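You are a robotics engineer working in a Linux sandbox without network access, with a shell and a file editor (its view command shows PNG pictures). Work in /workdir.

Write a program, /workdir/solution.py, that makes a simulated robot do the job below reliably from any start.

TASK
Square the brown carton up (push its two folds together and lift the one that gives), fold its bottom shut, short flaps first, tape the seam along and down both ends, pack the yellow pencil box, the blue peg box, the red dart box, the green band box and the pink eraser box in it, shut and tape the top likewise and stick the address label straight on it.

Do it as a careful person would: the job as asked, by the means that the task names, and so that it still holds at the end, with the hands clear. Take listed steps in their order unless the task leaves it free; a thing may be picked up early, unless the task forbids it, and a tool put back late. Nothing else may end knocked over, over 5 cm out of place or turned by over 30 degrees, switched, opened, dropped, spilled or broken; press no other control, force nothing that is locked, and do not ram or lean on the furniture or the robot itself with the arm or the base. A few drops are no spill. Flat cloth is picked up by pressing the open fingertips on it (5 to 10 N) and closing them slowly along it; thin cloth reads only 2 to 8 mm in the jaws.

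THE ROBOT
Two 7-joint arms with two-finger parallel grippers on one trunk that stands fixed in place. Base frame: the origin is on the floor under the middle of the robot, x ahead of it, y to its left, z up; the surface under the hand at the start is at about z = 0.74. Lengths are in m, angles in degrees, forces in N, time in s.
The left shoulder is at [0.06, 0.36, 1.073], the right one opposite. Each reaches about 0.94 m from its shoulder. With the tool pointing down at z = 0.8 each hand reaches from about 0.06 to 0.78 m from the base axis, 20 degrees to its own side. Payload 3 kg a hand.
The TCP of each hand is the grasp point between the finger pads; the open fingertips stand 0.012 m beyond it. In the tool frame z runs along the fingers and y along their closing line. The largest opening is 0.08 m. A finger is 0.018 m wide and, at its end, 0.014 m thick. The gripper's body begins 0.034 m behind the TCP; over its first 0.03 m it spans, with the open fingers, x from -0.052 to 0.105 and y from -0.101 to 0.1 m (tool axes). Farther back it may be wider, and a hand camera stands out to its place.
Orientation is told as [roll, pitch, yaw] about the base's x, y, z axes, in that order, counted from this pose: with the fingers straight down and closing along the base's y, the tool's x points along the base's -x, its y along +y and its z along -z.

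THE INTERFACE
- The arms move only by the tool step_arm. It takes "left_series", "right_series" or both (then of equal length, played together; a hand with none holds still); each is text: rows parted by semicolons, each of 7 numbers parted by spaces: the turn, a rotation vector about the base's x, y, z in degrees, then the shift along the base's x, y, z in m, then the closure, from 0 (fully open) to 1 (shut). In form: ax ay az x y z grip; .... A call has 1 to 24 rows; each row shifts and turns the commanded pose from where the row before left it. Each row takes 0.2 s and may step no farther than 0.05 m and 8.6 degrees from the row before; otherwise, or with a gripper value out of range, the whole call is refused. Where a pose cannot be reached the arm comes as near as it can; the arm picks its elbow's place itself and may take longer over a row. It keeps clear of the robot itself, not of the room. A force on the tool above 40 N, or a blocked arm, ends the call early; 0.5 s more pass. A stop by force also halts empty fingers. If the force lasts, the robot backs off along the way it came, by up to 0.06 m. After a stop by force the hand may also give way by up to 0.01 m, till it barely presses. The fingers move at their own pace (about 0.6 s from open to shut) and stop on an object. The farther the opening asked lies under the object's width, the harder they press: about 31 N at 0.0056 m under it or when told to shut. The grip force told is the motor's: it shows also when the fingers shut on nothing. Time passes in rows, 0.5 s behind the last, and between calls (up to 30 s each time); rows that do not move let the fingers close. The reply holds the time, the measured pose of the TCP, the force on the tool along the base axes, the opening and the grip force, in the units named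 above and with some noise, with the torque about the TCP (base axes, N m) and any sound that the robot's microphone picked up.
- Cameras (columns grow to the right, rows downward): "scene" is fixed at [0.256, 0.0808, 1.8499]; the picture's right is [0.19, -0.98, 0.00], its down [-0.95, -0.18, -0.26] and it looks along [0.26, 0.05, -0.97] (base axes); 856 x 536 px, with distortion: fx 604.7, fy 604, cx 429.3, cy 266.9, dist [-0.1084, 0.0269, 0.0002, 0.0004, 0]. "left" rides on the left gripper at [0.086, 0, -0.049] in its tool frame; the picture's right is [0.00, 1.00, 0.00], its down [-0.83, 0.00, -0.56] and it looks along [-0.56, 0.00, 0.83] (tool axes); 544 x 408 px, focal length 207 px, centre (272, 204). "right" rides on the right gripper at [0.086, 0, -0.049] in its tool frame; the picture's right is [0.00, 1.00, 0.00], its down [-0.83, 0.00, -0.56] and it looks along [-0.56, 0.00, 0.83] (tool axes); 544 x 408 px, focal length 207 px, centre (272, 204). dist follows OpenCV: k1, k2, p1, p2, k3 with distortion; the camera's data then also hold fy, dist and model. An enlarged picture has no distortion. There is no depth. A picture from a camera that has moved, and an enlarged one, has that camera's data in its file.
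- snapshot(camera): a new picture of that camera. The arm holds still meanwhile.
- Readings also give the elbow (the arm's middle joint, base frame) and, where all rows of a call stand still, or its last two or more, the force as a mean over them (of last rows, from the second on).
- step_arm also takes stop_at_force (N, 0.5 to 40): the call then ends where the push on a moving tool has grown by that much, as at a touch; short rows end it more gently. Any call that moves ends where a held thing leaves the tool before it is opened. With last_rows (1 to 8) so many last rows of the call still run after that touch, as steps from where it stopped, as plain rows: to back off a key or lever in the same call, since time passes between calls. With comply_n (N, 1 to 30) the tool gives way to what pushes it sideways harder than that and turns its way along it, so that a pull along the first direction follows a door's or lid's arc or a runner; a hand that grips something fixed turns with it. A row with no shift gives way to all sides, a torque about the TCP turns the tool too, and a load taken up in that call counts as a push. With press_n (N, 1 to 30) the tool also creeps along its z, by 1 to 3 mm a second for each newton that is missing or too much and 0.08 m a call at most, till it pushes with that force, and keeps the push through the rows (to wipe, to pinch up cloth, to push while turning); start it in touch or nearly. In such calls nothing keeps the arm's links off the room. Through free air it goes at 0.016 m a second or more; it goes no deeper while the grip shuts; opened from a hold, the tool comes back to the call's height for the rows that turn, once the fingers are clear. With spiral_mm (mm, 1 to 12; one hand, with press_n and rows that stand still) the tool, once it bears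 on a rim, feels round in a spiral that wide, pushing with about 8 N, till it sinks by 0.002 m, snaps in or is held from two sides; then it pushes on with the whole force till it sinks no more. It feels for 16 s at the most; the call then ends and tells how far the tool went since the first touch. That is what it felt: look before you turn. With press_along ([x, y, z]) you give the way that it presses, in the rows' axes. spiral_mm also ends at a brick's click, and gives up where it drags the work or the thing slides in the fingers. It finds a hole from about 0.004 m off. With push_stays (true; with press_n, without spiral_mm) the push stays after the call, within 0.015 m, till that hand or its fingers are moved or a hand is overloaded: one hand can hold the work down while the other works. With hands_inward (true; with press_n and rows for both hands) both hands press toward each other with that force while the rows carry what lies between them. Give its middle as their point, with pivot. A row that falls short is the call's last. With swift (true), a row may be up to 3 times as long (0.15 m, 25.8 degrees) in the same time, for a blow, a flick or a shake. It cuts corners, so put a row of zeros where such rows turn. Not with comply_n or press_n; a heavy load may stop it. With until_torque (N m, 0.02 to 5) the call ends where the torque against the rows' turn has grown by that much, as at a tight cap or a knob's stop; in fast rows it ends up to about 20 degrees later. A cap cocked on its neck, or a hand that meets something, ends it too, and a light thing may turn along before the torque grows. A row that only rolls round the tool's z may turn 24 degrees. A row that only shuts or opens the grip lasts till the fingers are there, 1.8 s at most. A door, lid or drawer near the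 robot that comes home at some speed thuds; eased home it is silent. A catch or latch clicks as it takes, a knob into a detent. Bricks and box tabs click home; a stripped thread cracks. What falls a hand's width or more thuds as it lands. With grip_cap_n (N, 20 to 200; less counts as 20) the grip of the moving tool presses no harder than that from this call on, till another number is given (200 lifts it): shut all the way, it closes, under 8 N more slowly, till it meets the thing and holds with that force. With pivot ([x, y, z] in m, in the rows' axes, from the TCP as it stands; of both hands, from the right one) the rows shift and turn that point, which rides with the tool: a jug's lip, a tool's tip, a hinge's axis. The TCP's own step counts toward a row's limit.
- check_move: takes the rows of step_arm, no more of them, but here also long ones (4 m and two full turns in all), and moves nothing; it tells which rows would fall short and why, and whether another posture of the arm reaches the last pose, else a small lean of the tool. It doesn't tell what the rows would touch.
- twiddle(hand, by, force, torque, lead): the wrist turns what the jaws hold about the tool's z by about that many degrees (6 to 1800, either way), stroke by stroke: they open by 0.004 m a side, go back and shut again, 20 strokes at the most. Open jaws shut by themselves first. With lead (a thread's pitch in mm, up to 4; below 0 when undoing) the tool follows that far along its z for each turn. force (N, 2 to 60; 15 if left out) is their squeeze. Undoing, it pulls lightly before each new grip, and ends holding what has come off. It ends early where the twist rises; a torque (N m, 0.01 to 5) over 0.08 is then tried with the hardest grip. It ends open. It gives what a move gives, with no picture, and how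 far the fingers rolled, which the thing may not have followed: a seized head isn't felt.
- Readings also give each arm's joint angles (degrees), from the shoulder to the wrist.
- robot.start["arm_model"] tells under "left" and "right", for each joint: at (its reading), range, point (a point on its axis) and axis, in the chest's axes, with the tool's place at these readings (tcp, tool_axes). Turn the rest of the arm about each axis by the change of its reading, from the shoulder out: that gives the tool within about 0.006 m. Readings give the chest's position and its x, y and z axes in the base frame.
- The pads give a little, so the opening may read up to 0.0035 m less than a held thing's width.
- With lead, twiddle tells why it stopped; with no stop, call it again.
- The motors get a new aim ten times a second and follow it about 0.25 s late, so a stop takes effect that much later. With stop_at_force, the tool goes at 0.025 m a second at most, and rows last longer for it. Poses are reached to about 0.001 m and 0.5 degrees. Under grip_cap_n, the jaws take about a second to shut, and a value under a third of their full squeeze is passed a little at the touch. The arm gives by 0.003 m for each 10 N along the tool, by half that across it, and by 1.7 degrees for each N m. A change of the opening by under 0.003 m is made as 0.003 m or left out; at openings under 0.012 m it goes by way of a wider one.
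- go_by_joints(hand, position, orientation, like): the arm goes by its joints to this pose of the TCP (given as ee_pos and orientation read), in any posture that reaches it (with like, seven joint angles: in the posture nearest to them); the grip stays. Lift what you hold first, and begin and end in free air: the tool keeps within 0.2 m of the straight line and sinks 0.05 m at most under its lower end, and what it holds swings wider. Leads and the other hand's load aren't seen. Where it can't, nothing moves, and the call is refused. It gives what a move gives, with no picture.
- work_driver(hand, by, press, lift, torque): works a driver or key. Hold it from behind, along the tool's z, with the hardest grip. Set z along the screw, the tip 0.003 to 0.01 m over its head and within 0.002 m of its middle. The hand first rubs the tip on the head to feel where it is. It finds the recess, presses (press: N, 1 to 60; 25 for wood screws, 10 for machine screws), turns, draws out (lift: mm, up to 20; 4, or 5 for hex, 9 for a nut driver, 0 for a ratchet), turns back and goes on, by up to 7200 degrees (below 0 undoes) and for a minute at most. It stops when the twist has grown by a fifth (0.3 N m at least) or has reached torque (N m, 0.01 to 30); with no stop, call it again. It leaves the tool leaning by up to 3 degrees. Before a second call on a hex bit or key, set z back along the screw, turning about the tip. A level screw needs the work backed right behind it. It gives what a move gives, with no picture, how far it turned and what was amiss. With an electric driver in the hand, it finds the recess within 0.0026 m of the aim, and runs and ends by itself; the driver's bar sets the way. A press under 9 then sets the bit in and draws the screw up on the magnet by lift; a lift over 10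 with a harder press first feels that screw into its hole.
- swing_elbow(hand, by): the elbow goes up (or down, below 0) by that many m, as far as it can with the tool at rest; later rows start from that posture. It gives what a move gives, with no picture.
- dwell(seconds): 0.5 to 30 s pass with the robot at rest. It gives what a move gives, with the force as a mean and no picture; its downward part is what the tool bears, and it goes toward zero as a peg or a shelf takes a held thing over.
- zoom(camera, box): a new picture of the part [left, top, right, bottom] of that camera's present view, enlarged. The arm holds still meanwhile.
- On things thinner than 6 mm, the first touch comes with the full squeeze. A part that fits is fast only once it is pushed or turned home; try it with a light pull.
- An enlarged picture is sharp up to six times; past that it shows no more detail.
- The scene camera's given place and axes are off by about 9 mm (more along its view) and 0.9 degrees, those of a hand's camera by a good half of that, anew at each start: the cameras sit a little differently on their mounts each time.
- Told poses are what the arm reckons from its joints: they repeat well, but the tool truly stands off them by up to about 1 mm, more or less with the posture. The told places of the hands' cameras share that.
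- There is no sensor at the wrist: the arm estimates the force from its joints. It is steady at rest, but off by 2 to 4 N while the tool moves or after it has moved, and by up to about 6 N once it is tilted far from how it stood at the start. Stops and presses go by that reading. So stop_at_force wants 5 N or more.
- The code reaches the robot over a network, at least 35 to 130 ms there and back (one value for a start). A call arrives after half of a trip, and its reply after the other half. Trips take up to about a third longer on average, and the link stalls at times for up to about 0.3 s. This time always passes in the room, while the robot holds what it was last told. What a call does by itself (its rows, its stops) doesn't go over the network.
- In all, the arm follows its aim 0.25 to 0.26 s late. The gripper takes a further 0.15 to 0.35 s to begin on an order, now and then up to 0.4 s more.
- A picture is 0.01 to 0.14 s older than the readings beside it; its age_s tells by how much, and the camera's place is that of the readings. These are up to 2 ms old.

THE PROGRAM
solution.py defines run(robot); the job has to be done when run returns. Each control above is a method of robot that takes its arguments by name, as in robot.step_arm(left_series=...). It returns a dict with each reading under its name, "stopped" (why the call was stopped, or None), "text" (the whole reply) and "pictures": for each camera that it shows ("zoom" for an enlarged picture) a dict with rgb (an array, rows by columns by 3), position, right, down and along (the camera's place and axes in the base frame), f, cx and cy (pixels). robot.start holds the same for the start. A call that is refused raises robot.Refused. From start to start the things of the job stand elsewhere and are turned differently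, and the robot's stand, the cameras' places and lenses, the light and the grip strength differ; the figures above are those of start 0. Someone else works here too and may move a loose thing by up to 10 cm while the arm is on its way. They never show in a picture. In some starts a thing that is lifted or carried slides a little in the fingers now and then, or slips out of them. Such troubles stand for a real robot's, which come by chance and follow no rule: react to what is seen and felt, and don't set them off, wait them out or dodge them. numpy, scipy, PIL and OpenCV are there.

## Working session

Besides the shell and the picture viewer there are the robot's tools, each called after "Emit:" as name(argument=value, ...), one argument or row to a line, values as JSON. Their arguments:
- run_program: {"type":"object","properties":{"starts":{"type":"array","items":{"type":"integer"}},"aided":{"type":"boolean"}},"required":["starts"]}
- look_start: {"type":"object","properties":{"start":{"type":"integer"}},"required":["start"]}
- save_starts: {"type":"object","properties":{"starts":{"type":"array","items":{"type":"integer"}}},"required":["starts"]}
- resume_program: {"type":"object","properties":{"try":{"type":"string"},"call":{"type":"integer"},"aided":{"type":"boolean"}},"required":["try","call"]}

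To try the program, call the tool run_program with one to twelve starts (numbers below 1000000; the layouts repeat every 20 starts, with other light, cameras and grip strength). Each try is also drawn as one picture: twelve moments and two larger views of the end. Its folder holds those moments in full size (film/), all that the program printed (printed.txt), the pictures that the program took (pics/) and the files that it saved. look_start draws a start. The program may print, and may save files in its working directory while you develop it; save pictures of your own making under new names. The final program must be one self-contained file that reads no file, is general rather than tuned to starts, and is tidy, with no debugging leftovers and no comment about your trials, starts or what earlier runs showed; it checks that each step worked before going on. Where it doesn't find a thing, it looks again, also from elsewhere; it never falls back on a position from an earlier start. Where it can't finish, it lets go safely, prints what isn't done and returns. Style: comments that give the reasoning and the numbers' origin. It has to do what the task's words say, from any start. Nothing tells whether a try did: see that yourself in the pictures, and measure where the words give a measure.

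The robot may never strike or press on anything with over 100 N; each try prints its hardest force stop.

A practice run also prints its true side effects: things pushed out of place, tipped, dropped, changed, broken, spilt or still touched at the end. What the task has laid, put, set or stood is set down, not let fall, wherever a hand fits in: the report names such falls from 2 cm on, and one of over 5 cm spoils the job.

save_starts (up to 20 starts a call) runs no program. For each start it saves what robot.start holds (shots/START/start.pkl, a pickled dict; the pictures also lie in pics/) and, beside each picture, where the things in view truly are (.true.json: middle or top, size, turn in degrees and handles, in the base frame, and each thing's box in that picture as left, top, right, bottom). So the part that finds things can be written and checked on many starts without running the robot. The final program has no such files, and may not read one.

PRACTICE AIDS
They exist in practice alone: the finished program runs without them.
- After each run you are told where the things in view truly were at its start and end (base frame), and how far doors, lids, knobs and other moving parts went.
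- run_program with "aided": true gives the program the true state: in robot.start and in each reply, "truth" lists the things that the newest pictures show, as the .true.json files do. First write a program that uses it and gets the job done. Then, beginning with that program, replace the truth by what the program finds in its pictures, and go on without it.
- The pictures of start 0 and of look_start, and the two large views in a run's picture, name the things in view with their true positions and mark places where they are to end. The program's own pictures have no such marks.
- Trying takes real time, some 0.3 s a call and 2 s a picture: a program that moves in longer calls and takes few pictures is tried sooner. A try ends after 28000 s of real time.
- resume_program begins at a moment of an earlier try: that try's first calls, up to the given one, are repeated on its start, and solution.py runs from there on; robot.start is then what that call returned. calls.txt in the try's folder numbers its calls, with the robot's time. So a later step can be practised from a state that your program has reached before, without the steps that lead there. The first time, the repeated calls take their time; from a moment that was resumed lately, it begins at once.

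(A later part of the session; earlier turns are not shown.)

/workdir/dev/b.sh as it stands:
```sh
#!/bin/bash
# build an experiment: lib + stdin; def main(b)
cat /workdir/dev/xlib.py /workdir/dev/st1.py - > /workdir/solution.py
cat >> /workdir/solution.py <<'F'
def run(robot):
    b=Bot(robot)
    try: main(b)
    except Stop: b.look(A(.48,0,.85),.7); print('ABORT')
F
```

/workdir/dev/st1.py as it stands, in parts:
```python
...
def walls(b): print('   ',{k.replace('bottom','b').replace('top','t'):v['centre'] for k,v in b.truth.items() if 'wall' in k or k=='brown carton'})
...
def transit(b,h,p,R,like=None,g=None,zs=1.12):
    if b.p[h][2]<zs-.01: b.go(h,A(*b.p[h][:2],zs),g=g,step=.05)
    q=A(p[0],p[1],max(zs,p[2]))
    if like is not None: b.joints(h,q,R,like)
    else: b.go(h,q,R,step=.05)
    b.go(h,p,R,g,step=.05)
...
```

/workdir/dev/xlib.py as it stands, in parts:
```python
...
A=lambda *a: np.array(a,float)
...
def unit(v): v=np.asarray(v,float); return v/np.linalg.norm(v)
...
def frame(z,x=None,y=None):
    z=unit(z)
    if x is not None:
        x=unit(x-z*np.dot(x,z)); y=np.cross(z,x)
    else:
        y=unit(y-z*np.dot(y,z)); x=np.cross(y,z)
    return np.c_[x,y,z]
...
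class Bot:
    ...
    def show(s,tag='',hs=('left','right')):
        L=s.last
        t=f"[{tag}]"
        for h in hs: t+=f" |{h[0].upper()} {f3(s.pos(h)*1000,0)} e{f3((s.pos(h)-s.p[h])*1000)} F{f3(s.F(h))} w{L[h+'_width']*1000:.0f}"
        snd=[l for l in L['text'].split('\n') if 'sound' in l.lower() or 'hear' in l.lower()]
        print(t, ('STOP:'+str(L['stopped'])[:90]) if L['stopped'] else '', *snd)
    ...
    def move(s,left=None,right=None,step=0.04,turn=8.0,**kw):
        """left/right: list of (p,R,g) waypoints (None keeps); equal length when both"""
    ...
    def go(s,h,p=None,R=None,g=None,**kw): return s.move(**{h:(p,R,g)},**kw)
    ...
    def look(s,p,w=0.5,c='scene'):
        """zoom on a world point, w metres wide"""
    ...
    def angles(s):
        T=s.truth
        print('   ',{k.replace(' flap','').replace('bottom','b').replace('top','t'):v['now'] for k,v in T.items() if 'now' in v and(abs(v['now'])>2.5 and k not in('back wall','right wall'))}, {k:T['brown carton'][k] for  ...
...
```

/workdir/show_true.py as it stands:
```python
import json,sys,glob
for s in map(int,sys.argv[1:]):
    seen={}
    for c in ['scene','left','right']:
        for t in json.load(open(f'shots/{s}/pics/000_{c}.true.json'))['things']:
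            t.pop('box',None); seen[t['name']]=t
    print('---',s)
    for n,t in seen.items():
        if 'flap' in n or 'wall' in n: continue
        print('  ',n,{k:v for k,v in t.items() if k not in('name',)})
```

```bash
cd /workdir; ls runs; sed -n '/^def main/,$p' solution.py; cat runs/027*/printed.txt; cat runs/027*/calls.txt | tail -40; cat dev/mont.py
```

```text
002_start2
003_start8
004_start8
005_start8
006_start8
007_start8
008_start8
009_start8
010_start8
011_start8
012_start8
013_start8
014_start8
015_start8
016_start8
017_start8
018_start8
019_start8
020_start8
021_start8
022_start8
023_start8
024_start8
025_start8
026_start8
027_start8
def main(b):
    c=A(.4915,-.0235,.8975); n=azn(28); s=np.cross(n,Z)
    b.by('left',s*.03+Z*.1)
    t=np.radians(20); Rf=frame(s*np.sin(t)-Z*np.cos(t),x=-s); pf=A(.582,-.071,.887)-s*.003-Rf@A(-.009,0,.012)
    transit(b,'right',pf-s*.02,Rf,g=.3,like=[20,30,0,100,0,70,-130]); b.go('right',pf,step=.01)
    h='left'; R=frame(-Z,x=-n); H=A(.401,.024,.8975)-s*.002-n*.015; inn=-s
    transit(b,h,foldpt(H,inn,0,.058)-inn*.015+Z*.03,R,g=1,like=[40,10,0,120,0,60,-80]); joints(b)
    b.go(h,foldpt(H,inn,0,.058)-inn*.01)
    cur=0
    P=lambda a:(foldpt(H,inn,a,.058-.022*a/135),R)
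    def to(phi):
        nonlocal cur
        b.move(**{h:[P(a) for a in np.linspace(cur,phi,7)[1:]]},step=.012); cur=phi
        b.show(phi); b.look(c,.36); b.angles()
    for phi in(45,90,120,135): to(phi)
    b.move(left=(b.p['left']+Z*.2,),right=(b.p['right']+Z*.2-s*.03,)); b.move(left=(A(.5,.2,1.12),R0),right=(A(.45,-.25,1.12),))
    b.look(c,.36); b.angles(); walls(b)
    T=b.truth; c=(np.array(T['left wall']['centre'])+T['right wall']['centre'])/2; c[2]=.901
    def pose(side,phi,r):
        R=handR(side,n,60); a=np.radians(phi); inn=-side*n
        p=c+side*n*.07+r*(np.sin(a)*inn+np.cos(a)*Z)+.0035*(-np.cos(a)*inn+np.sin(a)*Z)
        u=np.clip((phi-20)/20,0,1)
        return p-R@A(.009*(1-2*u),0,.012),R,.3
    for h,side,like in(('left',-1,[0,30,20,110,70,70,50]),('right',1,[-18,12,20,144,74,55,30])):
        p,R,g=pose(side,0,.055); transit(b,h,p+side*n*.02,R,g=g,like=like)
    joints(b); cur=0
    for phi in(15,30,60,88):
        As=np.linspace(cur,phi,4)[1:]; cur=phi
        b.move(left=[pose(-1,a,.055-.015*a/90) for a in As],right=[pose(1,a,.055-.015*a/90) for a in As],step=.01); b.show(phi); b.look(c,.36); b.angles()
    b.move(left=(b.p['left']+Z*.06-n*.06,),right=(b.p['right']+Z*.06+n*.06,)); b.look(c,.36); b.angles(); walls(b)
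def run(robot):
    b=Bot(robot)
    try: main(b)
    except Stop: b.look(A(.48,0,.85),.7); print('ABORT')
   q [40.8, -12.0, 3.1, 143.9, 0.7, 47.9, -74.7] [9.1, 29.6, 16.3, 104.2, 8.6, 59.7, -132.6]
[45] |L (427,27,951) e(0.3,-0.0,3.4) F(-0.9,0.0,6.1) w0 |R (596,-79,896) e(0.6,-0.5,0.5) F(2.3,0.8,1.2) w56 
    {'right b': 40.0, 'left wall': 87.3, 'left b': 70.4} {'centre': [0.529, 0.04, 0.856], 'yaw': 153.0, 'tilt': 90}
[90] |L (448,16,914) e(-0.6,0.4,1.1) F(-2.3,2.6,3.4) w0 |R (597,-79,896) e(1.0,-0.6,0.7) F(1.4,1.5,1.4) w56 
    {'right b': 88.0, 'left wall': 87.3, 'left b': 70.4} {'centre': [0.53, 0.041, 0.856], 'yaw': 154.0, 'tilt': 90}
[120] |L (454,13,897) e(1.4,-0.5,3.4) F(3.2,-1.1,6.8) w0 |R (595,-78,895) e(-0.4,0.1,0.0) F(0.4,2.0,2.3) w56 
    {'right b': 112.8, 'left wall': 87.0, 'left b': 70.4} {'centre': [0.529, 0.042, 0.857], 'yaw': 154.0, 'tilt': 90}
[135] |L (450,15,895) e(2.7,-1.3,8.6) F(4.5,-2.9,14.2) w0 |R (596,-78,895) e(-0.1,-0.2,0.2) F(0.6,2.1,2.4) w56 
    {'right b': 116.7, 'left wall': 86.9, 'left b': 70.4} {'centre': [0.526, 0.043, 0.859], 'yaw': 154.0, 'tilt': 90}
    {'right b': 62.9, 'left b': 70.2, 'left wall': 87.2} {'centre': [0.519, 0.046, 0.856], 'yaw': 153.0, 'tilt': 90}
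    {'brown carton': [0.519, 0.046, 0.856], 'back wall': [0.448, -0.079, 0.856], 'right wall': [0.393, 0.03, 0.856], 'left wall': [0.574, -0.063, 0.856]}
   q [-16.3, 23.3, 33.1, 118.5, 50.1, 68.5, 47.4] [19.7, -10.9, 8.6, 157.8, 124.4, 37.2, 32.5]
[15] |L (523,57,952) e(4.6,8.0,0.8) F(8.8,14.1,1.0) w56 |R (446,-89,951) e(-1.9,-6.5,0.2) F(-8.1,-13.5,0.9) w56 
    {'back b': 6.1, 'front b': 6.8, 'right b': 63.1, 'left b': 70.2, 'left wall': 89.7} {'centre': [0.521, 0.047, 0.856], 'yaw': 152.0, 'tilt': 90}
[stop] |L (526,58,954) e(0.0,0.0,0.0) F(3.6,4.5,-0.5) w56 |R (449,-88,949) e(0.0,0.0,0.0) F(-0.8,-1.8,-1.7) w56 STOP:stopped in row 3 (right hand): the force on the tool passed its limit at 50 N (the reading
ABORT
59 70.8 s step_arm
60 70.8 s zoom
61 73.2 s step_arm
62 73.3 s zoom
63 74.6 s step_arm
64 74.7 s zoom
65 75.8 s step_arm
66 78.0 s step_arm
67 78.0 s zoom
68 88.6 s dwell
69 88.6 s zoom
70 89.8 s step_arm
71 91.0 s step_arm
72 94.5 s go_by_joints
73 96.0 s step_arm
74 97.0 s step_arm
75 98.5 s step_arm
76 103.3 s go_by_joints
77 104.5 s step_arm
78 105.4 s step_arm
79 107.4 s step_arm
80 107.4 s snapshot
81 107.5 s zoom
82 109.3 s step_arm
83 109.3 s zoom
84 111.1 s step_arm
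85 111.2 s zoom
86 113.0 s step_arm
87 113.0 s zoom
88 114.8 s step_arm
89 118.3 s step_arm
90 118.4 s zoom
91 120.4 s go_by_joints
92 121.8 s step_arm
93 127.7 s go_by_joints
94 129.1 s step_arm
95 130.6 s step_arm
96 130.7 s zoom
97 131.9 s step_arm
98 132.0 s zoom
import sys,glob,os
from PIL import Image,ImageDraw
# usage: mont.py run(or 'last') cols width [indices or pattern]
run=sys.argv[1]
if run=='last': run=sorted(glob.glob('/workdir/runs/*'),key=os.path.getmtime)[-1]
elif not os.path.isdir(run): run=glob.glob(f'/workdir/runs/{run}*')[0]
cols=int(sys.argv[2]); W=int(sys.argv[3])
fs=[f for f in sorted(glob.glob(run+'/pics/*.png')) if not os.path.basename(f).startswith('000')]
sel=sys.argv[4:]
if sel:
    if sel[0]=='film': fs=sorted(glob.glob(run+'/film/*.png'))
    elif ':' in sel[0]:
        a,b=sel[0].split(':'); fs=fs[int(a) if a else None:int(b) if b else None]
    elif sel[0].isdigit(): fs=[f for f in fs if int(os.path.basename(f).split('_')[0]) in map(int,sel)]
    else: fs=[f for f in fs if sel[0] in f]
ims=[Image.open(f).convert('RGB') for f in fs]
H=max(int(i.size[1]*W/i.size[0]) for i in ims)
rows=(len(ims)+cols-1)//cols
M=Image.new('RGB',(cols*W,rows*H))
for k,(f,i) in enumerate(zip(fs,ims)):
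    i=i.resize((W,int(i.size[1]*W/i.size[0])),Image.LANCZOS); ImageDraw.Draw(i).text((3,3),os.path.basename(f)[:-4],fill=(255,255,0),stroke_width=1,stroke_fill=(0,0,0))
    M.paste(i,(k%cols*W,k//cols*H))
M.save('/workdir/pics/m.png'); print(run,len(ims),M.size)
```

View /workdir/start0/pics/000_scene.png

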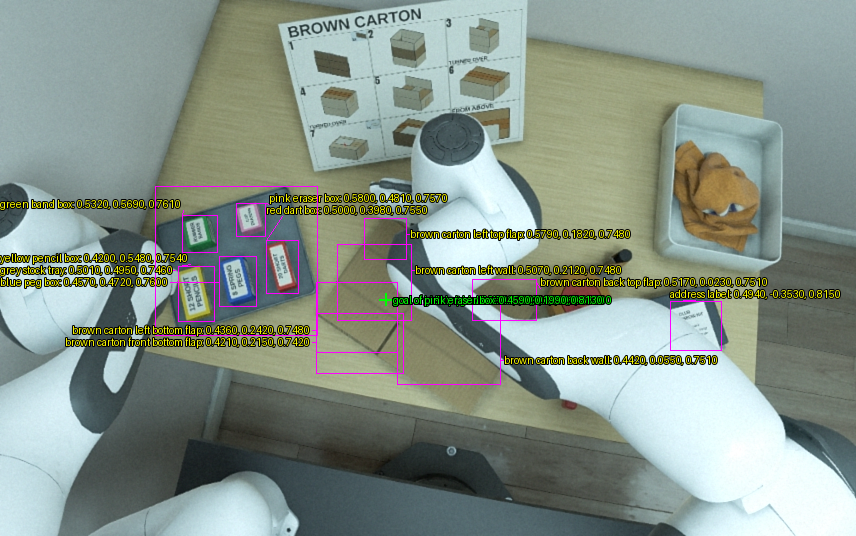

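```bash
cd /workdir
python3 dev/mont.py 027 2 800 -4:; ls runs/027*/; python3 show_true.py 8 | cut -c1-260
```

```text
/workdir/runs/027_start8 4 (1600, 1002)
calls.txt
film
film.png
pics
printed.txt
solution.py
--- 8
   brown carton {'centre': [0.478, 0.02, 0.742], 'size': [0.2, 0.091, 0.004], 'yaw': -90.0, 'tilt': 0, 'foot_top_z': [0.74, 0.743]}
   yellow pencil box {'centre': [0.41, 0.441, 0.754], 'size': [0.094, 0.046, 0.02], 'yaw': 4.0, 'tilt': 0, 'foot_top_z': [0.744, 0.764]}
   brown carton inside {'top': [0.438, 0.02, 0.813], 'size': [0.188, 0.128], 'yaw': -90.0}
   blue peg box {'centre': [0.413, 0.356, 0.76], 'size': [0.08, 0.044, 0.032], 'yaw': 4.0, 'tilt': 0, 'foot_top_z': [0.744, 0.776]}
   red dart box {'centre': [0.422, 0.272, 0.755], 'size': [0.09, 0.034, 0.022], 'yaw': 4.0, 'tilt': 0, 'foot_top_z': [0.744, 0.766]}
   green band box {'centre': [0.521, 0.415, 0.761], 'size': [0.054, 0.046, 0.034], 'yaw': 4.0, 'tilt': 0, 'foot_top_z': [0.744, 0.778]}
   pink eraser box {'centre': [0.528, 0.315, 0.757], 'size': [0.05, 0.04, 0.026], 'yaw': 4.0, 'tilt': 0, 'foot_top_z': [0.744, 0.77]}
   address label {'centre': [0.522, -0.485, 0.815], 'size': [0.076, 0.114, 0.0], 'yaw': -90.0, 'tilt': 0, 'foot_top_z': [0.814, 0.816]}
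   carton leaflet {'centre': [0.788, -0.055, 0.873], 'size': [0.42, 0.193, 0.265], 'yaw': -90.0, 'tilt': 0, 'foot_top_z': [0.74, 1.005]}
```

View /workdir/pics/m.png

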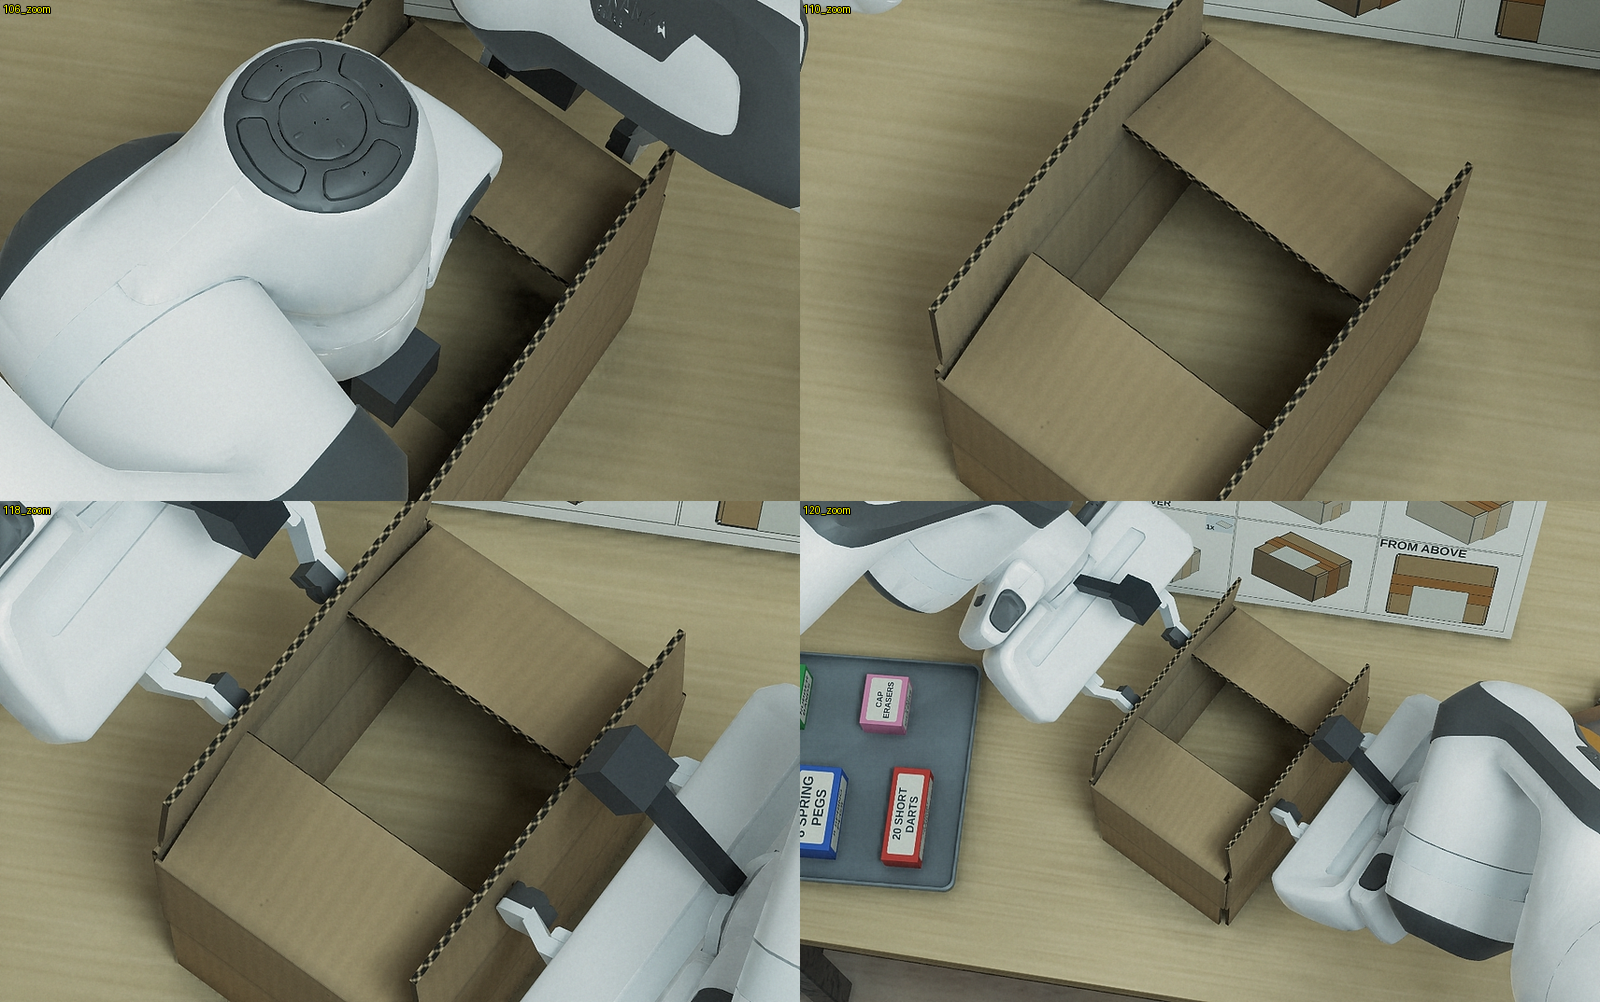

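```bash
cd /workdir; ls runs/002*/pics runs/003*/pics runs/016*/pics runs/017*/pics | grep png | tr '\n' ' '; ls pics; python3 - <<'E'
import json,glob
for f in sorted(glob.glob('/workdir/shots/8/pics/*.true.json'))[:1]:
    print(open(f).read()[:200])
E
cat runs/017*/printed.txt | cut -c1-200
```

```text
000_left.png 000_right.png 000_scene.png 002_scene.png 003_zoom.png 004_zoom.png 005_zoom.png 006_zoom.png 007_zoom.png 008_zoom.png 009_zoom.png 011_right.png 000_left.png 000_right.png 000_scene.png 003_zoom.png 007_zoom.png 011_zoom.png 012_zoom.png 016_right.png 000_left.png 000_right.png 000_scene.png 008_zoom.png 012_zoom.png 017_left.png 018_zoom.png 019_zoom.png 020_zoom.png 029_zoom.png 033_zoom.png 036_zoom.png 040_zoom.png 048_zoom.png 052_zoom.png 055_zoom.png 059_zoom.png 060_scene.png 061_zoom.png m.png
m0.png
m12.png
m16.png
m4.png
m8.png
r.png
{"time_s": 0.0, "things": [{"name": "brown carton", "centre": [0.478, 0.02, 0.742], "size": [0.2, 0.091, 0.004], "yaw": -90.0, "tilt": 0, "foot_top_z": [0.74, 0.743], "box": [31, 83, 143, 141]}, {"nam
[(80, 0.56, 0.78)] |R (560,-19,978) e(0.1,0.8,-0.1) F(1.1,0.7,-4.6) w22 
    M (0.49,0.09,0.42)
[(80, 0.56, 0.766)] |R (559,-19,965) e(-0.2,1.3,1.5) F(1.3,1.9,3.4) w22 
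    M (0.44,0.07,0.45)
[(80, 0.56, 0.762)] |R (560,-19,965) e(0.3,1.2,5.2) F(0.4,2.0,12.4) w22 
    M (0.35,0.24,0.44)
     [0.478, 0.02, 0.742] ['red tape gun']
[(80, 0.53, 0.762)] |R (531,-19,966) e(1.1,1.3,5.6) F(3.2,2.5,10.9) w22 
    M (0.59,-0.43,0.37)
     [0.478, 0.02, 0.742] ['red tape gun']
[(80, 0.47, 0.762)] |R (471,-19,966) e(1.1,1.2,5.7) F(1.9,2.3,14.5) w22 
    M (0.38,-0.23,0.25)
     [0.478, 0.02, 0.742] ['red tape gun']
[(80, 0.45, 0.78)] |R (449,-20,978) e(-0.3,0.5,-0.2) F(1.9,0.9,-6.2) w22 
    M (0.85,0.12,0.33)
     [0.478, 0.02, 0.742] ['red tape gun']
[(80, 0.43, 0.763)] |R (431,-19,966) e(1.3,0.9,4.9) F(3.2,2.0,8.9) w22 
    M (0.42,-0.39,0.38)
[(110, 0.43, 0.763)] |R (528,-19,935) e(-0.5,0.6,0.3) F(1.5,2.5,-2.1) w22 
    M (0.32,0.11,0.39)
[(130, 0.43, 0.765)] |R (581,-19,894) e(-0.3,0.9,1.0) F(1.6,2.7,1.4) w22 
    M (0.50,0.07,0.43)
     [0.478, 0.02, 0.742] ['red tape gun']
[(145, 0.43, 0.77)] |R (610,-19,861) e(1.2,1.4,7.2) F(2.7,3.1,14.6) w27 
    M (0.58,1.17,0.57)
     [0.478, 0.02, 0.742] ['red tape gun']
[(145, 0.41, 0.77)] |R (596,-19,868) e(6.6,1.3,14.0) F(13.4,3.3,26.6) w25 
    M (0.87,0.71,0.32)
     [0.478, 0.02, 0.742] ['red tape gun']
[(145, 0.39, 0.79)] |R (569,-19,875) e(-0.6,0.8,0.9) F(1.4,3.1,1.2) w23 
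    M (0.65,0.28,0.36)
     [0.477, 0.02, 0.742] ['red tape gun']
```

```bash
cd /workdir; python3 dev/mont.py 017 3 600
```

```text
/workdir/runs/017_start8 11 (1800, 1800)
```

View /workdir/pics/m.png

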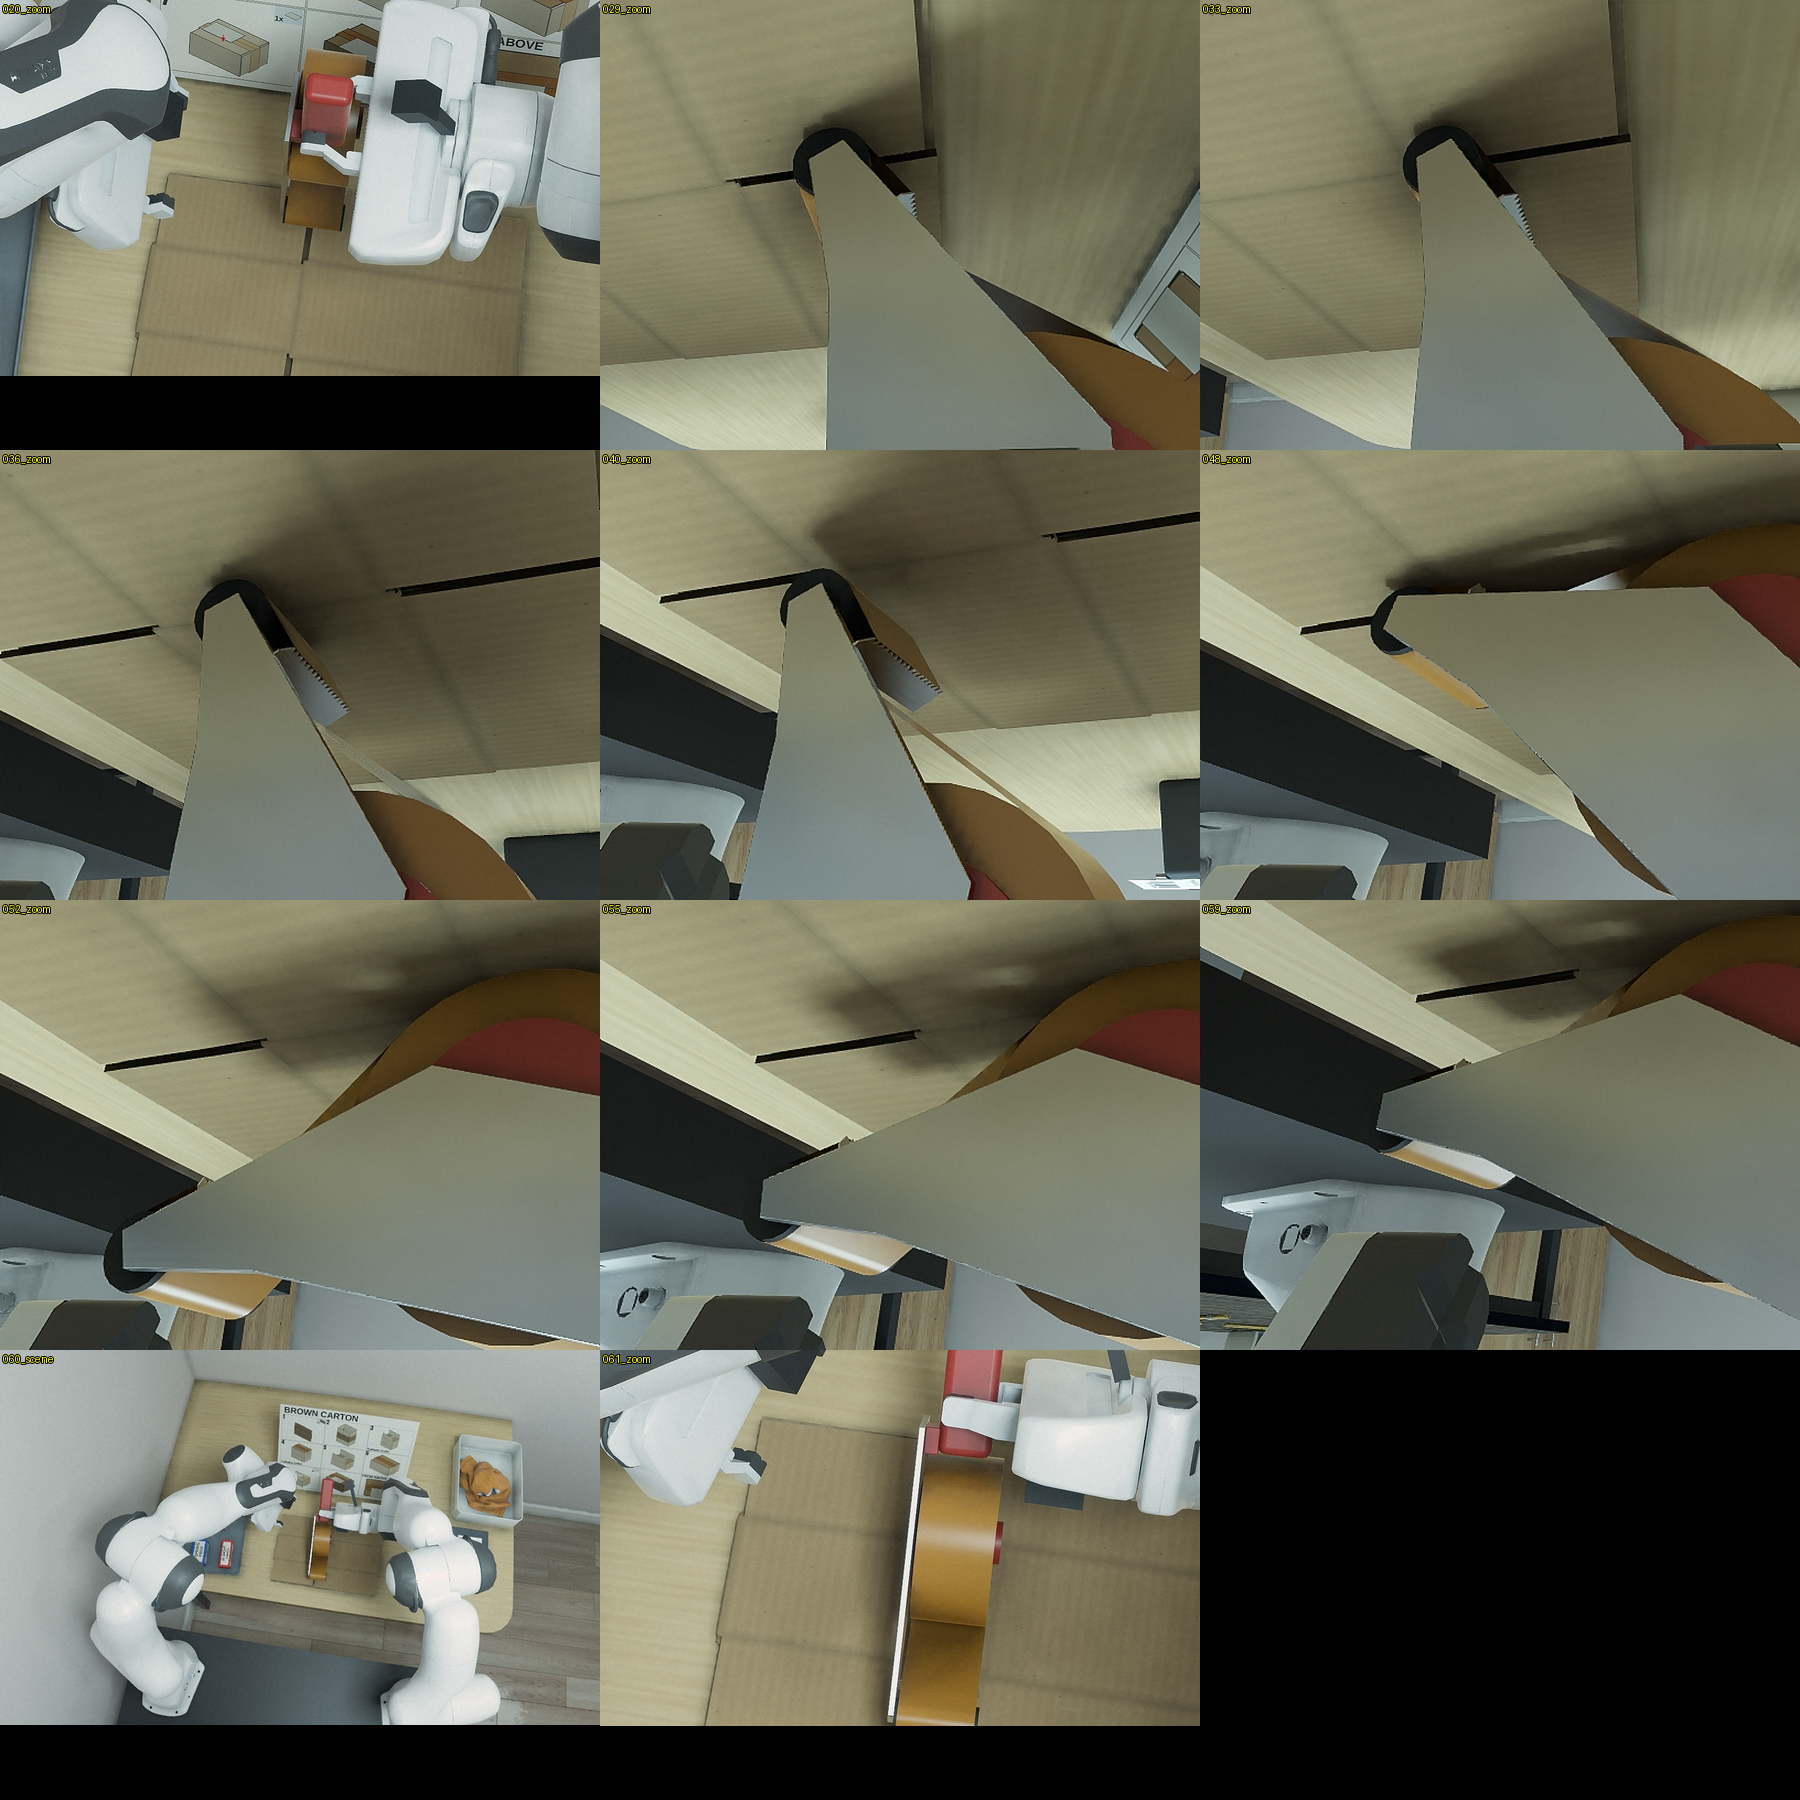

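```bash
cd /workdir; cat >> dev/st1.py <<'E'
def cpose(b,z=None):
    T=b.truth; W={k:np.array(T[k]['centre']) for k in('left wall','right wall','back wall','brown carton') if k in T}
    c=(W['left wall']+W['right wall'])/2 if 'left wall' in W and 'right wall' in W else (W['back wall']+W['brown carton'])/2
    y=np.radians(T['brown carton']['yaw'] if 'brown carton' in T else T['back wall']['yaw']); s=A(np.cos(y),np.sin(y),0)
    if s[0]>0: s=-s
    if z is not None: c[2]=z
    return c,s,np.cross(Z,s)
def edgept(H,inn,be,dr=0.,r=.07,t=.0035):
    a=np.radians(be); return H+(r-dr)*(np.sin(a)*inn+np.cos(a)*Z)+t*(-np.cos(a)*inn+np.sin(a)*Z)
E
dev/b.sh <<'E'
def main(b):
    c=A(.495,-.0255,.8975); b.look(c,.4); b.angles(); walls(b)
    T=b.truth
    for k in T:
        if 'bottom' in k: print(k,T[k]['centre'],T[k]['yaw'])
    c,s,n=cpose(b,.8975); print(c,s,n)
    b.go('right',A(b.p['right'][0],b.p['right'][1],1.12)); b.go('right',A(.4,-.35,1.12))
    h='left'; R=frame(-Z,x=-n)
    for i,k in enumerate(('left','right')):
        b.look(c,.4); T=b.truth; W=T[k+' wall']; y=np.radians(W['yaw']); inn=A(-np.sin(y),np.cos(y),0); H=np.array(W['centre']); H[2]=.8975
        if inn@(c-H)<0: inn=-inn
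        H=H+inn*.00175-n*.015
        def P(be):
            dr=min(.003,.0012/np.tan(np.radians(max(be,1)))) if be<90 else 0
            if be<=90: return edgept(H,inn,be,dr)-inn*.004+Z*.012,R
            return edgept(H,inn,be,0,r=.07-.018)+inn*.014+Z*.012,R
        transit(b,h,P(0)[0]+Z*.015,R,g=1,like=[40,10,0,120,0,60,-80] if i==0 else None,zs=1.02 if i else 1.12)
        b.go(h,P(0)[0],step=.005); b.show('on',[h]); cur=0
        for phi in(15,45,90,115):
            b.move(**{h:[P(a) for a in np.linspace(cur,phi,5)[1:]]},step=.012); cur=phi
            b.show(phi,[h]); b.look(c,.4); b.angles()
        b.move(**{h:[P(90),(P(90)[0]+Z*.09,)]}); b.look(c,.4); b.angles()
    b.go(h,A(.45,.25,1.1)); b.look(c,.4); b.angles(); walls(b)
E
```

```text
(no output)
```

Emit:
resume_program(
  try="024_start8",
  call=37,
  aided=true,
)

```text
start 8: the program crashed; ended at 44 s after 2 calls; force stops 0; side effects: none; picture: runs/028_start8/film.png
truly, at the start (base frame, m): brown carton middle [0.478, 0.02, 0.742], turned -90.0 degrees; yellow pencil box middle [0.41, 0.441, 0.754], turned 4.0 degrees; brown carton inside top [0.438, 0.02, 0.813], turned -90.0 degrees; blue peg box middle [0.413, 0.356, 0.76], turned 4.0 degrees; red dart box middle [0.422, 0.272, 0.755], turned 4.0 degrees; green band box middle [0.521, 0.415, 0.761], turned 4.0 degrees; pink eraser box middle [0.528, 0.315, 0.757], turned 4.0 degrees; address label middle [0.522, -0.485, 0.815], turned -90.0 degrees; brown carton back top flap middle [0.559, -0.12, 0.751], turned to 0.0 degrees (shut 90.0, open 0.0); brown carton front top flap middle [0.559, 0.02, 0.742], turned to 0.0 degrees (shut 90.0, open 0.0); brown carton left top flap middle [0.555, 0.05, 0.748],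 turned to 0.0 degrees (shut 90.0, open 0.0); brown carton back wall middle [0.478, -0.12, 0.751], turned to 178.0 degrees (shut 90.0, open 0.0); brown carton left wall middle [0.478, 0.05, 0.748], turned to 2.0 degrees (shut 90.0, open 0.0); carton leaflet middle [0.788, -0.055, 0.873], turned -90.0 degrees; brown carton back bottom flap middle [0.397, -0.12, 0.751], turned to 0.0 degrees (shut 90.0, open 0.0); brown carton front bottom flap middle [0.397, 0.02, 0.742], turned to 0.0 degrees (shut 90.0, open 0.0)
truly, at the end (base frame, m): brown carton middle [0.54, 0.03, 0.856], turned 150.0 degrees; yellow pencil box middle [0.41, 0.441, 0.754], turned 4.0 degrees; brown carton inside top [0.504, -0.032, 0.896], turned 150.0 degrees; blue peg box middle [0.413, 0.356, 0.76], turned 4.0 degrees; red dart box middle [0.422, 0.272, 0.755], turned 4.0 degrees; green band box middle [0.521, 0.415, 0.761], turned 4.0 degrees; pink eraser box middle [0.528, 0.315, 0.757], turned 4.0 degrees; address label middle [0.522, -0.485, 0.815], turned -90.0 degrees; brown carton left bottom flap middle [0.583, -0.077, 0.934], turned to 0.0 degrees (shut 90.0, open 0.0); brown carton front bottom flap middle [0.54, 0.03, 0.938], turned to -0.1 degrees (shut 90.0, open 0.0); brown carton left wall middle [0.583, -0.077, 0.856], turned to 80.8 degrees (shut 90.0, open 0.0); brown carton back bottom flap middle [0.45, -0.081, 0.938], turned to 0.0 degrees (shut 90.0, open 0.0); brown carton right bottom flap middle [0.407, 0.026, 0.934], turned to 0.0 degrees (shut 90.0, open 0.0); brown carton back wall middle [0.45, -0.081, 0.856], turned to 99.2 degrees (shut 90.0, open 0.0); brown carton left top flap middle [0.583, -0.077, 0.779], turned to 0.0 degrees (shut 90.0, open 0.0);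 carton leaflet middle [0.788, -0.055, 0.873], turned -90.0 degrees
truly, parts that move: brown carton back top flap turns from 90 (shut) to 0 (open) degrees: 0 at the start, 0 to 0 on the way, 0 at the end; brown carton front top flap turns from 90 (shut) to 0 (open) degrees: 0 at the start, 0 to 0 on the way, 0 at the end; brown carton left top flap turns from 90 (shut) to 0 (open) degrees: 0 at the start, 0 to 0 on the way, 0 at the end; brown carton back wall turns from 90 (shut) to 0 (open) degrees: 178 at the start, 99.2 to 178 on the way, 99.2 at the end; brown carton left wall turns from 90 (shut) to 0 (open) degrees: 2 at the start, 2 to 80.8 on the way, 80.8 at the end; brown carton back bottom flap turns from 90 (shut) to 0 (open) degrees: 0 at the start, 0 to 0 on the way, 0 at the end; brown carton front bottom flap turns from 90 (shut) to 0 (open) degrees: 0 at the start, -0.1 to 0 on the way, -0.1 at the end; brown carton left bottom flap turns from 90 (shut) to 0 (open) degrees: 0 at the start, 0 to 0 on the way, 0 at the end
    {'left wall': 80.8} {'centre': [0.54, 0.03, 0.856], 'yaw': 150.0, 'tilt': 90}
    {'brown carton': [0.54, 0.03, 0.856], 'left wall': [0.583, -0.077, 0.856], 'back wall': [0.45, -0.081, 0.856]}
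Traceback (most recent call last):
  File "solution.py", line 214, in run
    try: main(b)
         ~~~~^^^
  File "solution.py", line 193, in main
    if 'bottom' in k: print(k,T[k]['centre'],T[k]['yaw'])
                                             ~~~~^^^^^^^
KeyError: 'yaw'
```

```bash
cd /workdir; python3 - <<'E'
s=open('dev/st1.py').read()
i=s.index('def cpose'); j=s.index('def edgept')
s=s[:i]+'''def cpose(b,z=None):
    """centre, seam dir s (toward robot), n (right), m (along the short walls, toward right)"""
    T=b.truth; f=np.array(T['brown carton']['centre']); y=np.radians(T['brown carton']['yaw']); s=A(np.cos(y),np.sin(y),0)
    if s[0]>0: s=-s
    if 'back wall' in T: k=np.array(T['back wall']['centre']); c=(f+k)/2
    else: c=(np.array(T['left wall']['centre'])+T['right wall']['centre'])/2; k=2*c-f
    n=np.cross(Z,s); m=unit((k-f)*A(1,1,0)); m=m*np.sign(m@n)
    if z is not None: c[2]=z
    return c,s,n,m
'''+s[j:]
open('dev/st1.py','w').write(s)
E
dev/b.sh <<'E'
def main(b):
    c=A(.495,-.0255,.8975); b.look(c,.4); b.angles(); walls(b)
    c,s,n,m=cpose(b,.8975); print(c,s,n,m)
    b.go('right',A(b.p['right'][0],b.p['right'][1],1.12)); b.go('right',A(.4,-.35,1.12))
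    h='left'; R=frame(-Z,x=-n)
    for i,k in enumerate((-1,1)):
        if i: b.go(h,A(.45,.25,1.1))
        b.look(c,.4); c,s,n,m=cpose(b,.8975); inn=np.cross(m,Z)*-k; H=c+k*s*.1-m*.015
        def P(be):
            dr=min(.003,.0012/np.tan(np.radians(max(be,1)))) if be<90 else 0
            if be<=90: return edgept(H,inn,be,dr)-inn*.004+Z*.012,R
            return edgept(H,inn,be,0,r=.07-.018)+inn*.014+Z*.012,R
        transit(b,h,P(0)[0]+Z*.015,R,g=1,like=[40,10,0,120,0,60,-80] if i==0 else None,zs=1.02 if i else 1.12)
        b.go(h,P(0)[0],step=.005); b.show('on',[h]); cur=0
        for phi in(15,45,90,115):
            b.move(**{h:[P(a) for a in np.linspace(cur,phi,5)[1:]]},step=.012); cur=phi
            b.show(phi,[h]); b.look(c,.4); b.angles()
        b.move(**{h:[P(90),(P(90)[0]+Z*.09,)]}); b.look(c,.4); b.angles()
    b.go(h,A(.45,.25,1.1)); b.look(c,.4); b.angles(); walls(b)
E
```

```text
(no output)
```

Emit:
resume_program(
  try="024_start8",
  call=37,
  aided=true,
)

```text
start 8: the program crashed; ended at 48 s after 5 calls; force stops 0; side effects: none; picture: runs/029_start8/film.png
truly, at the start (base frame, m): brown carton middle [0.478, 0.02, 0.742], turned -90.0 degrees; yellow pencil box middle [0.41, 0.441, 0.754], turned 4.0 degrees; brown carton inside top [0.438, 0.02, 0.813], turned -90.0 degrees; blue peg box middle [0.413, 0.356, 0.76], turned 4.0 degrees; red dart box middle [0.422, 0.272, 0.755], turned 4.0 degrees; green band box middle [0.521, 0.415, 0.761], turned 4.0 degrees; pink eraser box middle [0.528, 0.315, 0.757], turned 4.0 degrees; address label middle [0.522, -0.485, 0.815], turned -90.0 degrees; brown carton back top flap middle [0.559, -0.12, 0.751], turned to 0.0 degrees (shut 90.0, open 0.0);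 brown carton front top flap middle [0.559, 0.02, 0.742], turned to 0.0 degrees (shut 90.0, open 0.0); brown carton left top flap middle [0.555, 0.05, 0.748], turned to 0.0 degrees (shut 90.0, open 0.0); brown carton back wall middle [0.478, -0.12, 0.751], turned to 178.0 degrees (shut 90.0, open 0.0); brown carton left wall middle [0.478, 0.05, 0.748], turned to 2.0 degrees (shut 90.0, open 0.0); carton leaflet middle [0.788, -0.055, 0.873], turned -90.0 degrees; brown carton back bottom flap middle [0.397, -0.12, 0.751], turned to 0.0 degrees (shut 90.0, open 0.0); brown carton front bottom flap middle [0.397, 0.02, 0.742], turned to 0.0 degrees (shut 90.0, open 0.0)
truly, at the end (base frame, m): brown carton middle [0.54, 0.03, 0.856], turned 150.0 degrees; yellow pencil box middle [0.41, 0.441, 0.754], turned 4.0 degrees; brown carton inside top [0.504, -0.032, 0.896], turned 150.0 degrees; blue peg box middle [0.413, 0.356, 0.76], turned 4.0 degrees; red dart box middle [0.422, 0.272, 0.755], turned 4.0 degrees; green band box middle [0.521, 0.415, 0.761], turned 4.0 degrees; pink eraser box middle [0.528, 0.315, 0.757], turned 4.0 degrees; address label middle [0.522, -0.485, 0.815], turned -90.0 degrees; brown carton right bottom flap middle [0.407, 0.026, 0.934], turned to 0.0 degrees (shut 90.0, open 0.0); brown carton front bottom flap middle [0.54, 0.03, 0.938], turned to -0.1 degrees (shut 90.0, open 0.0); brown carton right wall middle [0.407, 0.026, 0.856], turned to 80.8 degrees (shut 90.0, open 0.0); grey stock tray middle [0.463, 0.36, 0.746], turned 4.0 degrees; brown carton right top flap middle [0.408, 0.025, 0.779], turned to 1.0 degrees (shut 90.0, open 0.0); brown carton front top flap middle [0.54, 0.03, 0.775], turned to 0.3 degrees (shut 90.0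, open 0.0); brown carton back bottom flap middle [0.45, -0.081, 0.938], turned to 0.0 degrees (shut 90.0, open 0.0); brown carton left bottom flap middle [0.583, -0.077, 0.934], turned to 0.0 degrees (shut 90.0, open 0.0)
truly, parts that move: brown carton back top flap turns from 90 (shut) to 0 (open) degrees: 0 at the start, 0 to 0 on the way, 0 at the end; brown carton front top flap turns from 90 (shut) to 0 (open) degrees: 0 at the start, 0 to 0.3 on the way, 0.3 at the end; brown carton left top flap turns from 90 (shut) to 0 (open) degrees: 0 at the start, 0 to 0 on the way, 0 at the end; brown carton back wall turns from 90 (shut) to 0 (open) degrees: 178 at the start, 99.2 to 178 on the way, 99.2 at the end; brown carton left wall turns from 90 (shut) to 0 (open) degrees: 2 at the start, 2 to 80.8 on the way, 80.8 at the end; brown carton back bottom flap turns from 90 (shut) to 0 (open) degrees: 0 at the start, 0 to 0 on the way, 0 at the end; brown carton front bottom flap turns from 90 (shut) to 0 (open) degrees: 0 at the start, -0.1 to 0 on the way, -0.1 at the end; brown carton left bottom flap turns from 90 (shut) to 0 (open) degrees: 0 at the start, 0 to 0 on the way, 0 at the end
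    {'left wall': 80.8} {'centre': [0.54, 0.03, 0.856], 'yaw': 150.0, 'tilt': 90}
    {'brown carton': [0.54, 0.03, 0.856], 'left wall': [0.583, -0.077, 0.856], 'back wall': [0.45, -0.081, 0.856]}
[ 0.495  -0.0255  0.8975] [-0.866  0.5    0.   ] [-0.5   -0.866  0.   ] [-0.6298 -0.7768  0.    ]
Traceback (most recent call last):
  File "solution.py", line 212, in run
    try: main(b)
         ~~~~^^^
  File "solution.py", line 198, in main
    b.look(c,.4); c,s,n,m=cpose(b,.8975); inn=np.cross(m,Z)*-k; H=c+k*s*.1-m*.015
                          ~~~~~^^^^^^^^^
  File "solution.py", line 185, in cpose
    else: c=(np.array(T['left wall']['centre'])+T['right wall']['centre'])/2; k=2*c-f
                      ~^^^^^^^^^^^^^
KeyError: 'left wall'
```

```bash
cd /workdir; python3 - <<'E'
s=open('dev/st1.py').read()
i=s.index('def cpose'); j=s.index('def edgept')
s=s[:i]+'''def cpose(b,z=None):
    """centre, seam dir s (toward robot), n (right), m (along the short walls, toward right)"""
    T=b.truth
    if 'brown carton' in T: b.front=T['brown carton']
    for k in('left wall','right wall','back wall'):
        if k in T: b.th=T[k]['now'] if k[0]!='b' else 180-T[k]['now']
    f=np.array(b.front['centre']); y=np.radians(b.front['yaw']); s=A(np.cos(y),np.sin(y),0)
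    if s[0]>0: s=-s
    n=np.cross(Z,s); th=np.radians(getattr(b,'th',90)); m=n*np.sin(th)+s*np.cos(th); c=f+n*.00175+m*.07
    if z is not None: c[2]=z
    return c,s,n,m
'''+s[j:]
open('dev/st1.py','w').write(s)
m=open('solution.py').read(); m=m[m.index('def main'):m.index('def run')]
open('/tmp/m.py','w').write(m)
E
dev/b.sh < /tmp/m.py
```

```text
(no output)
```

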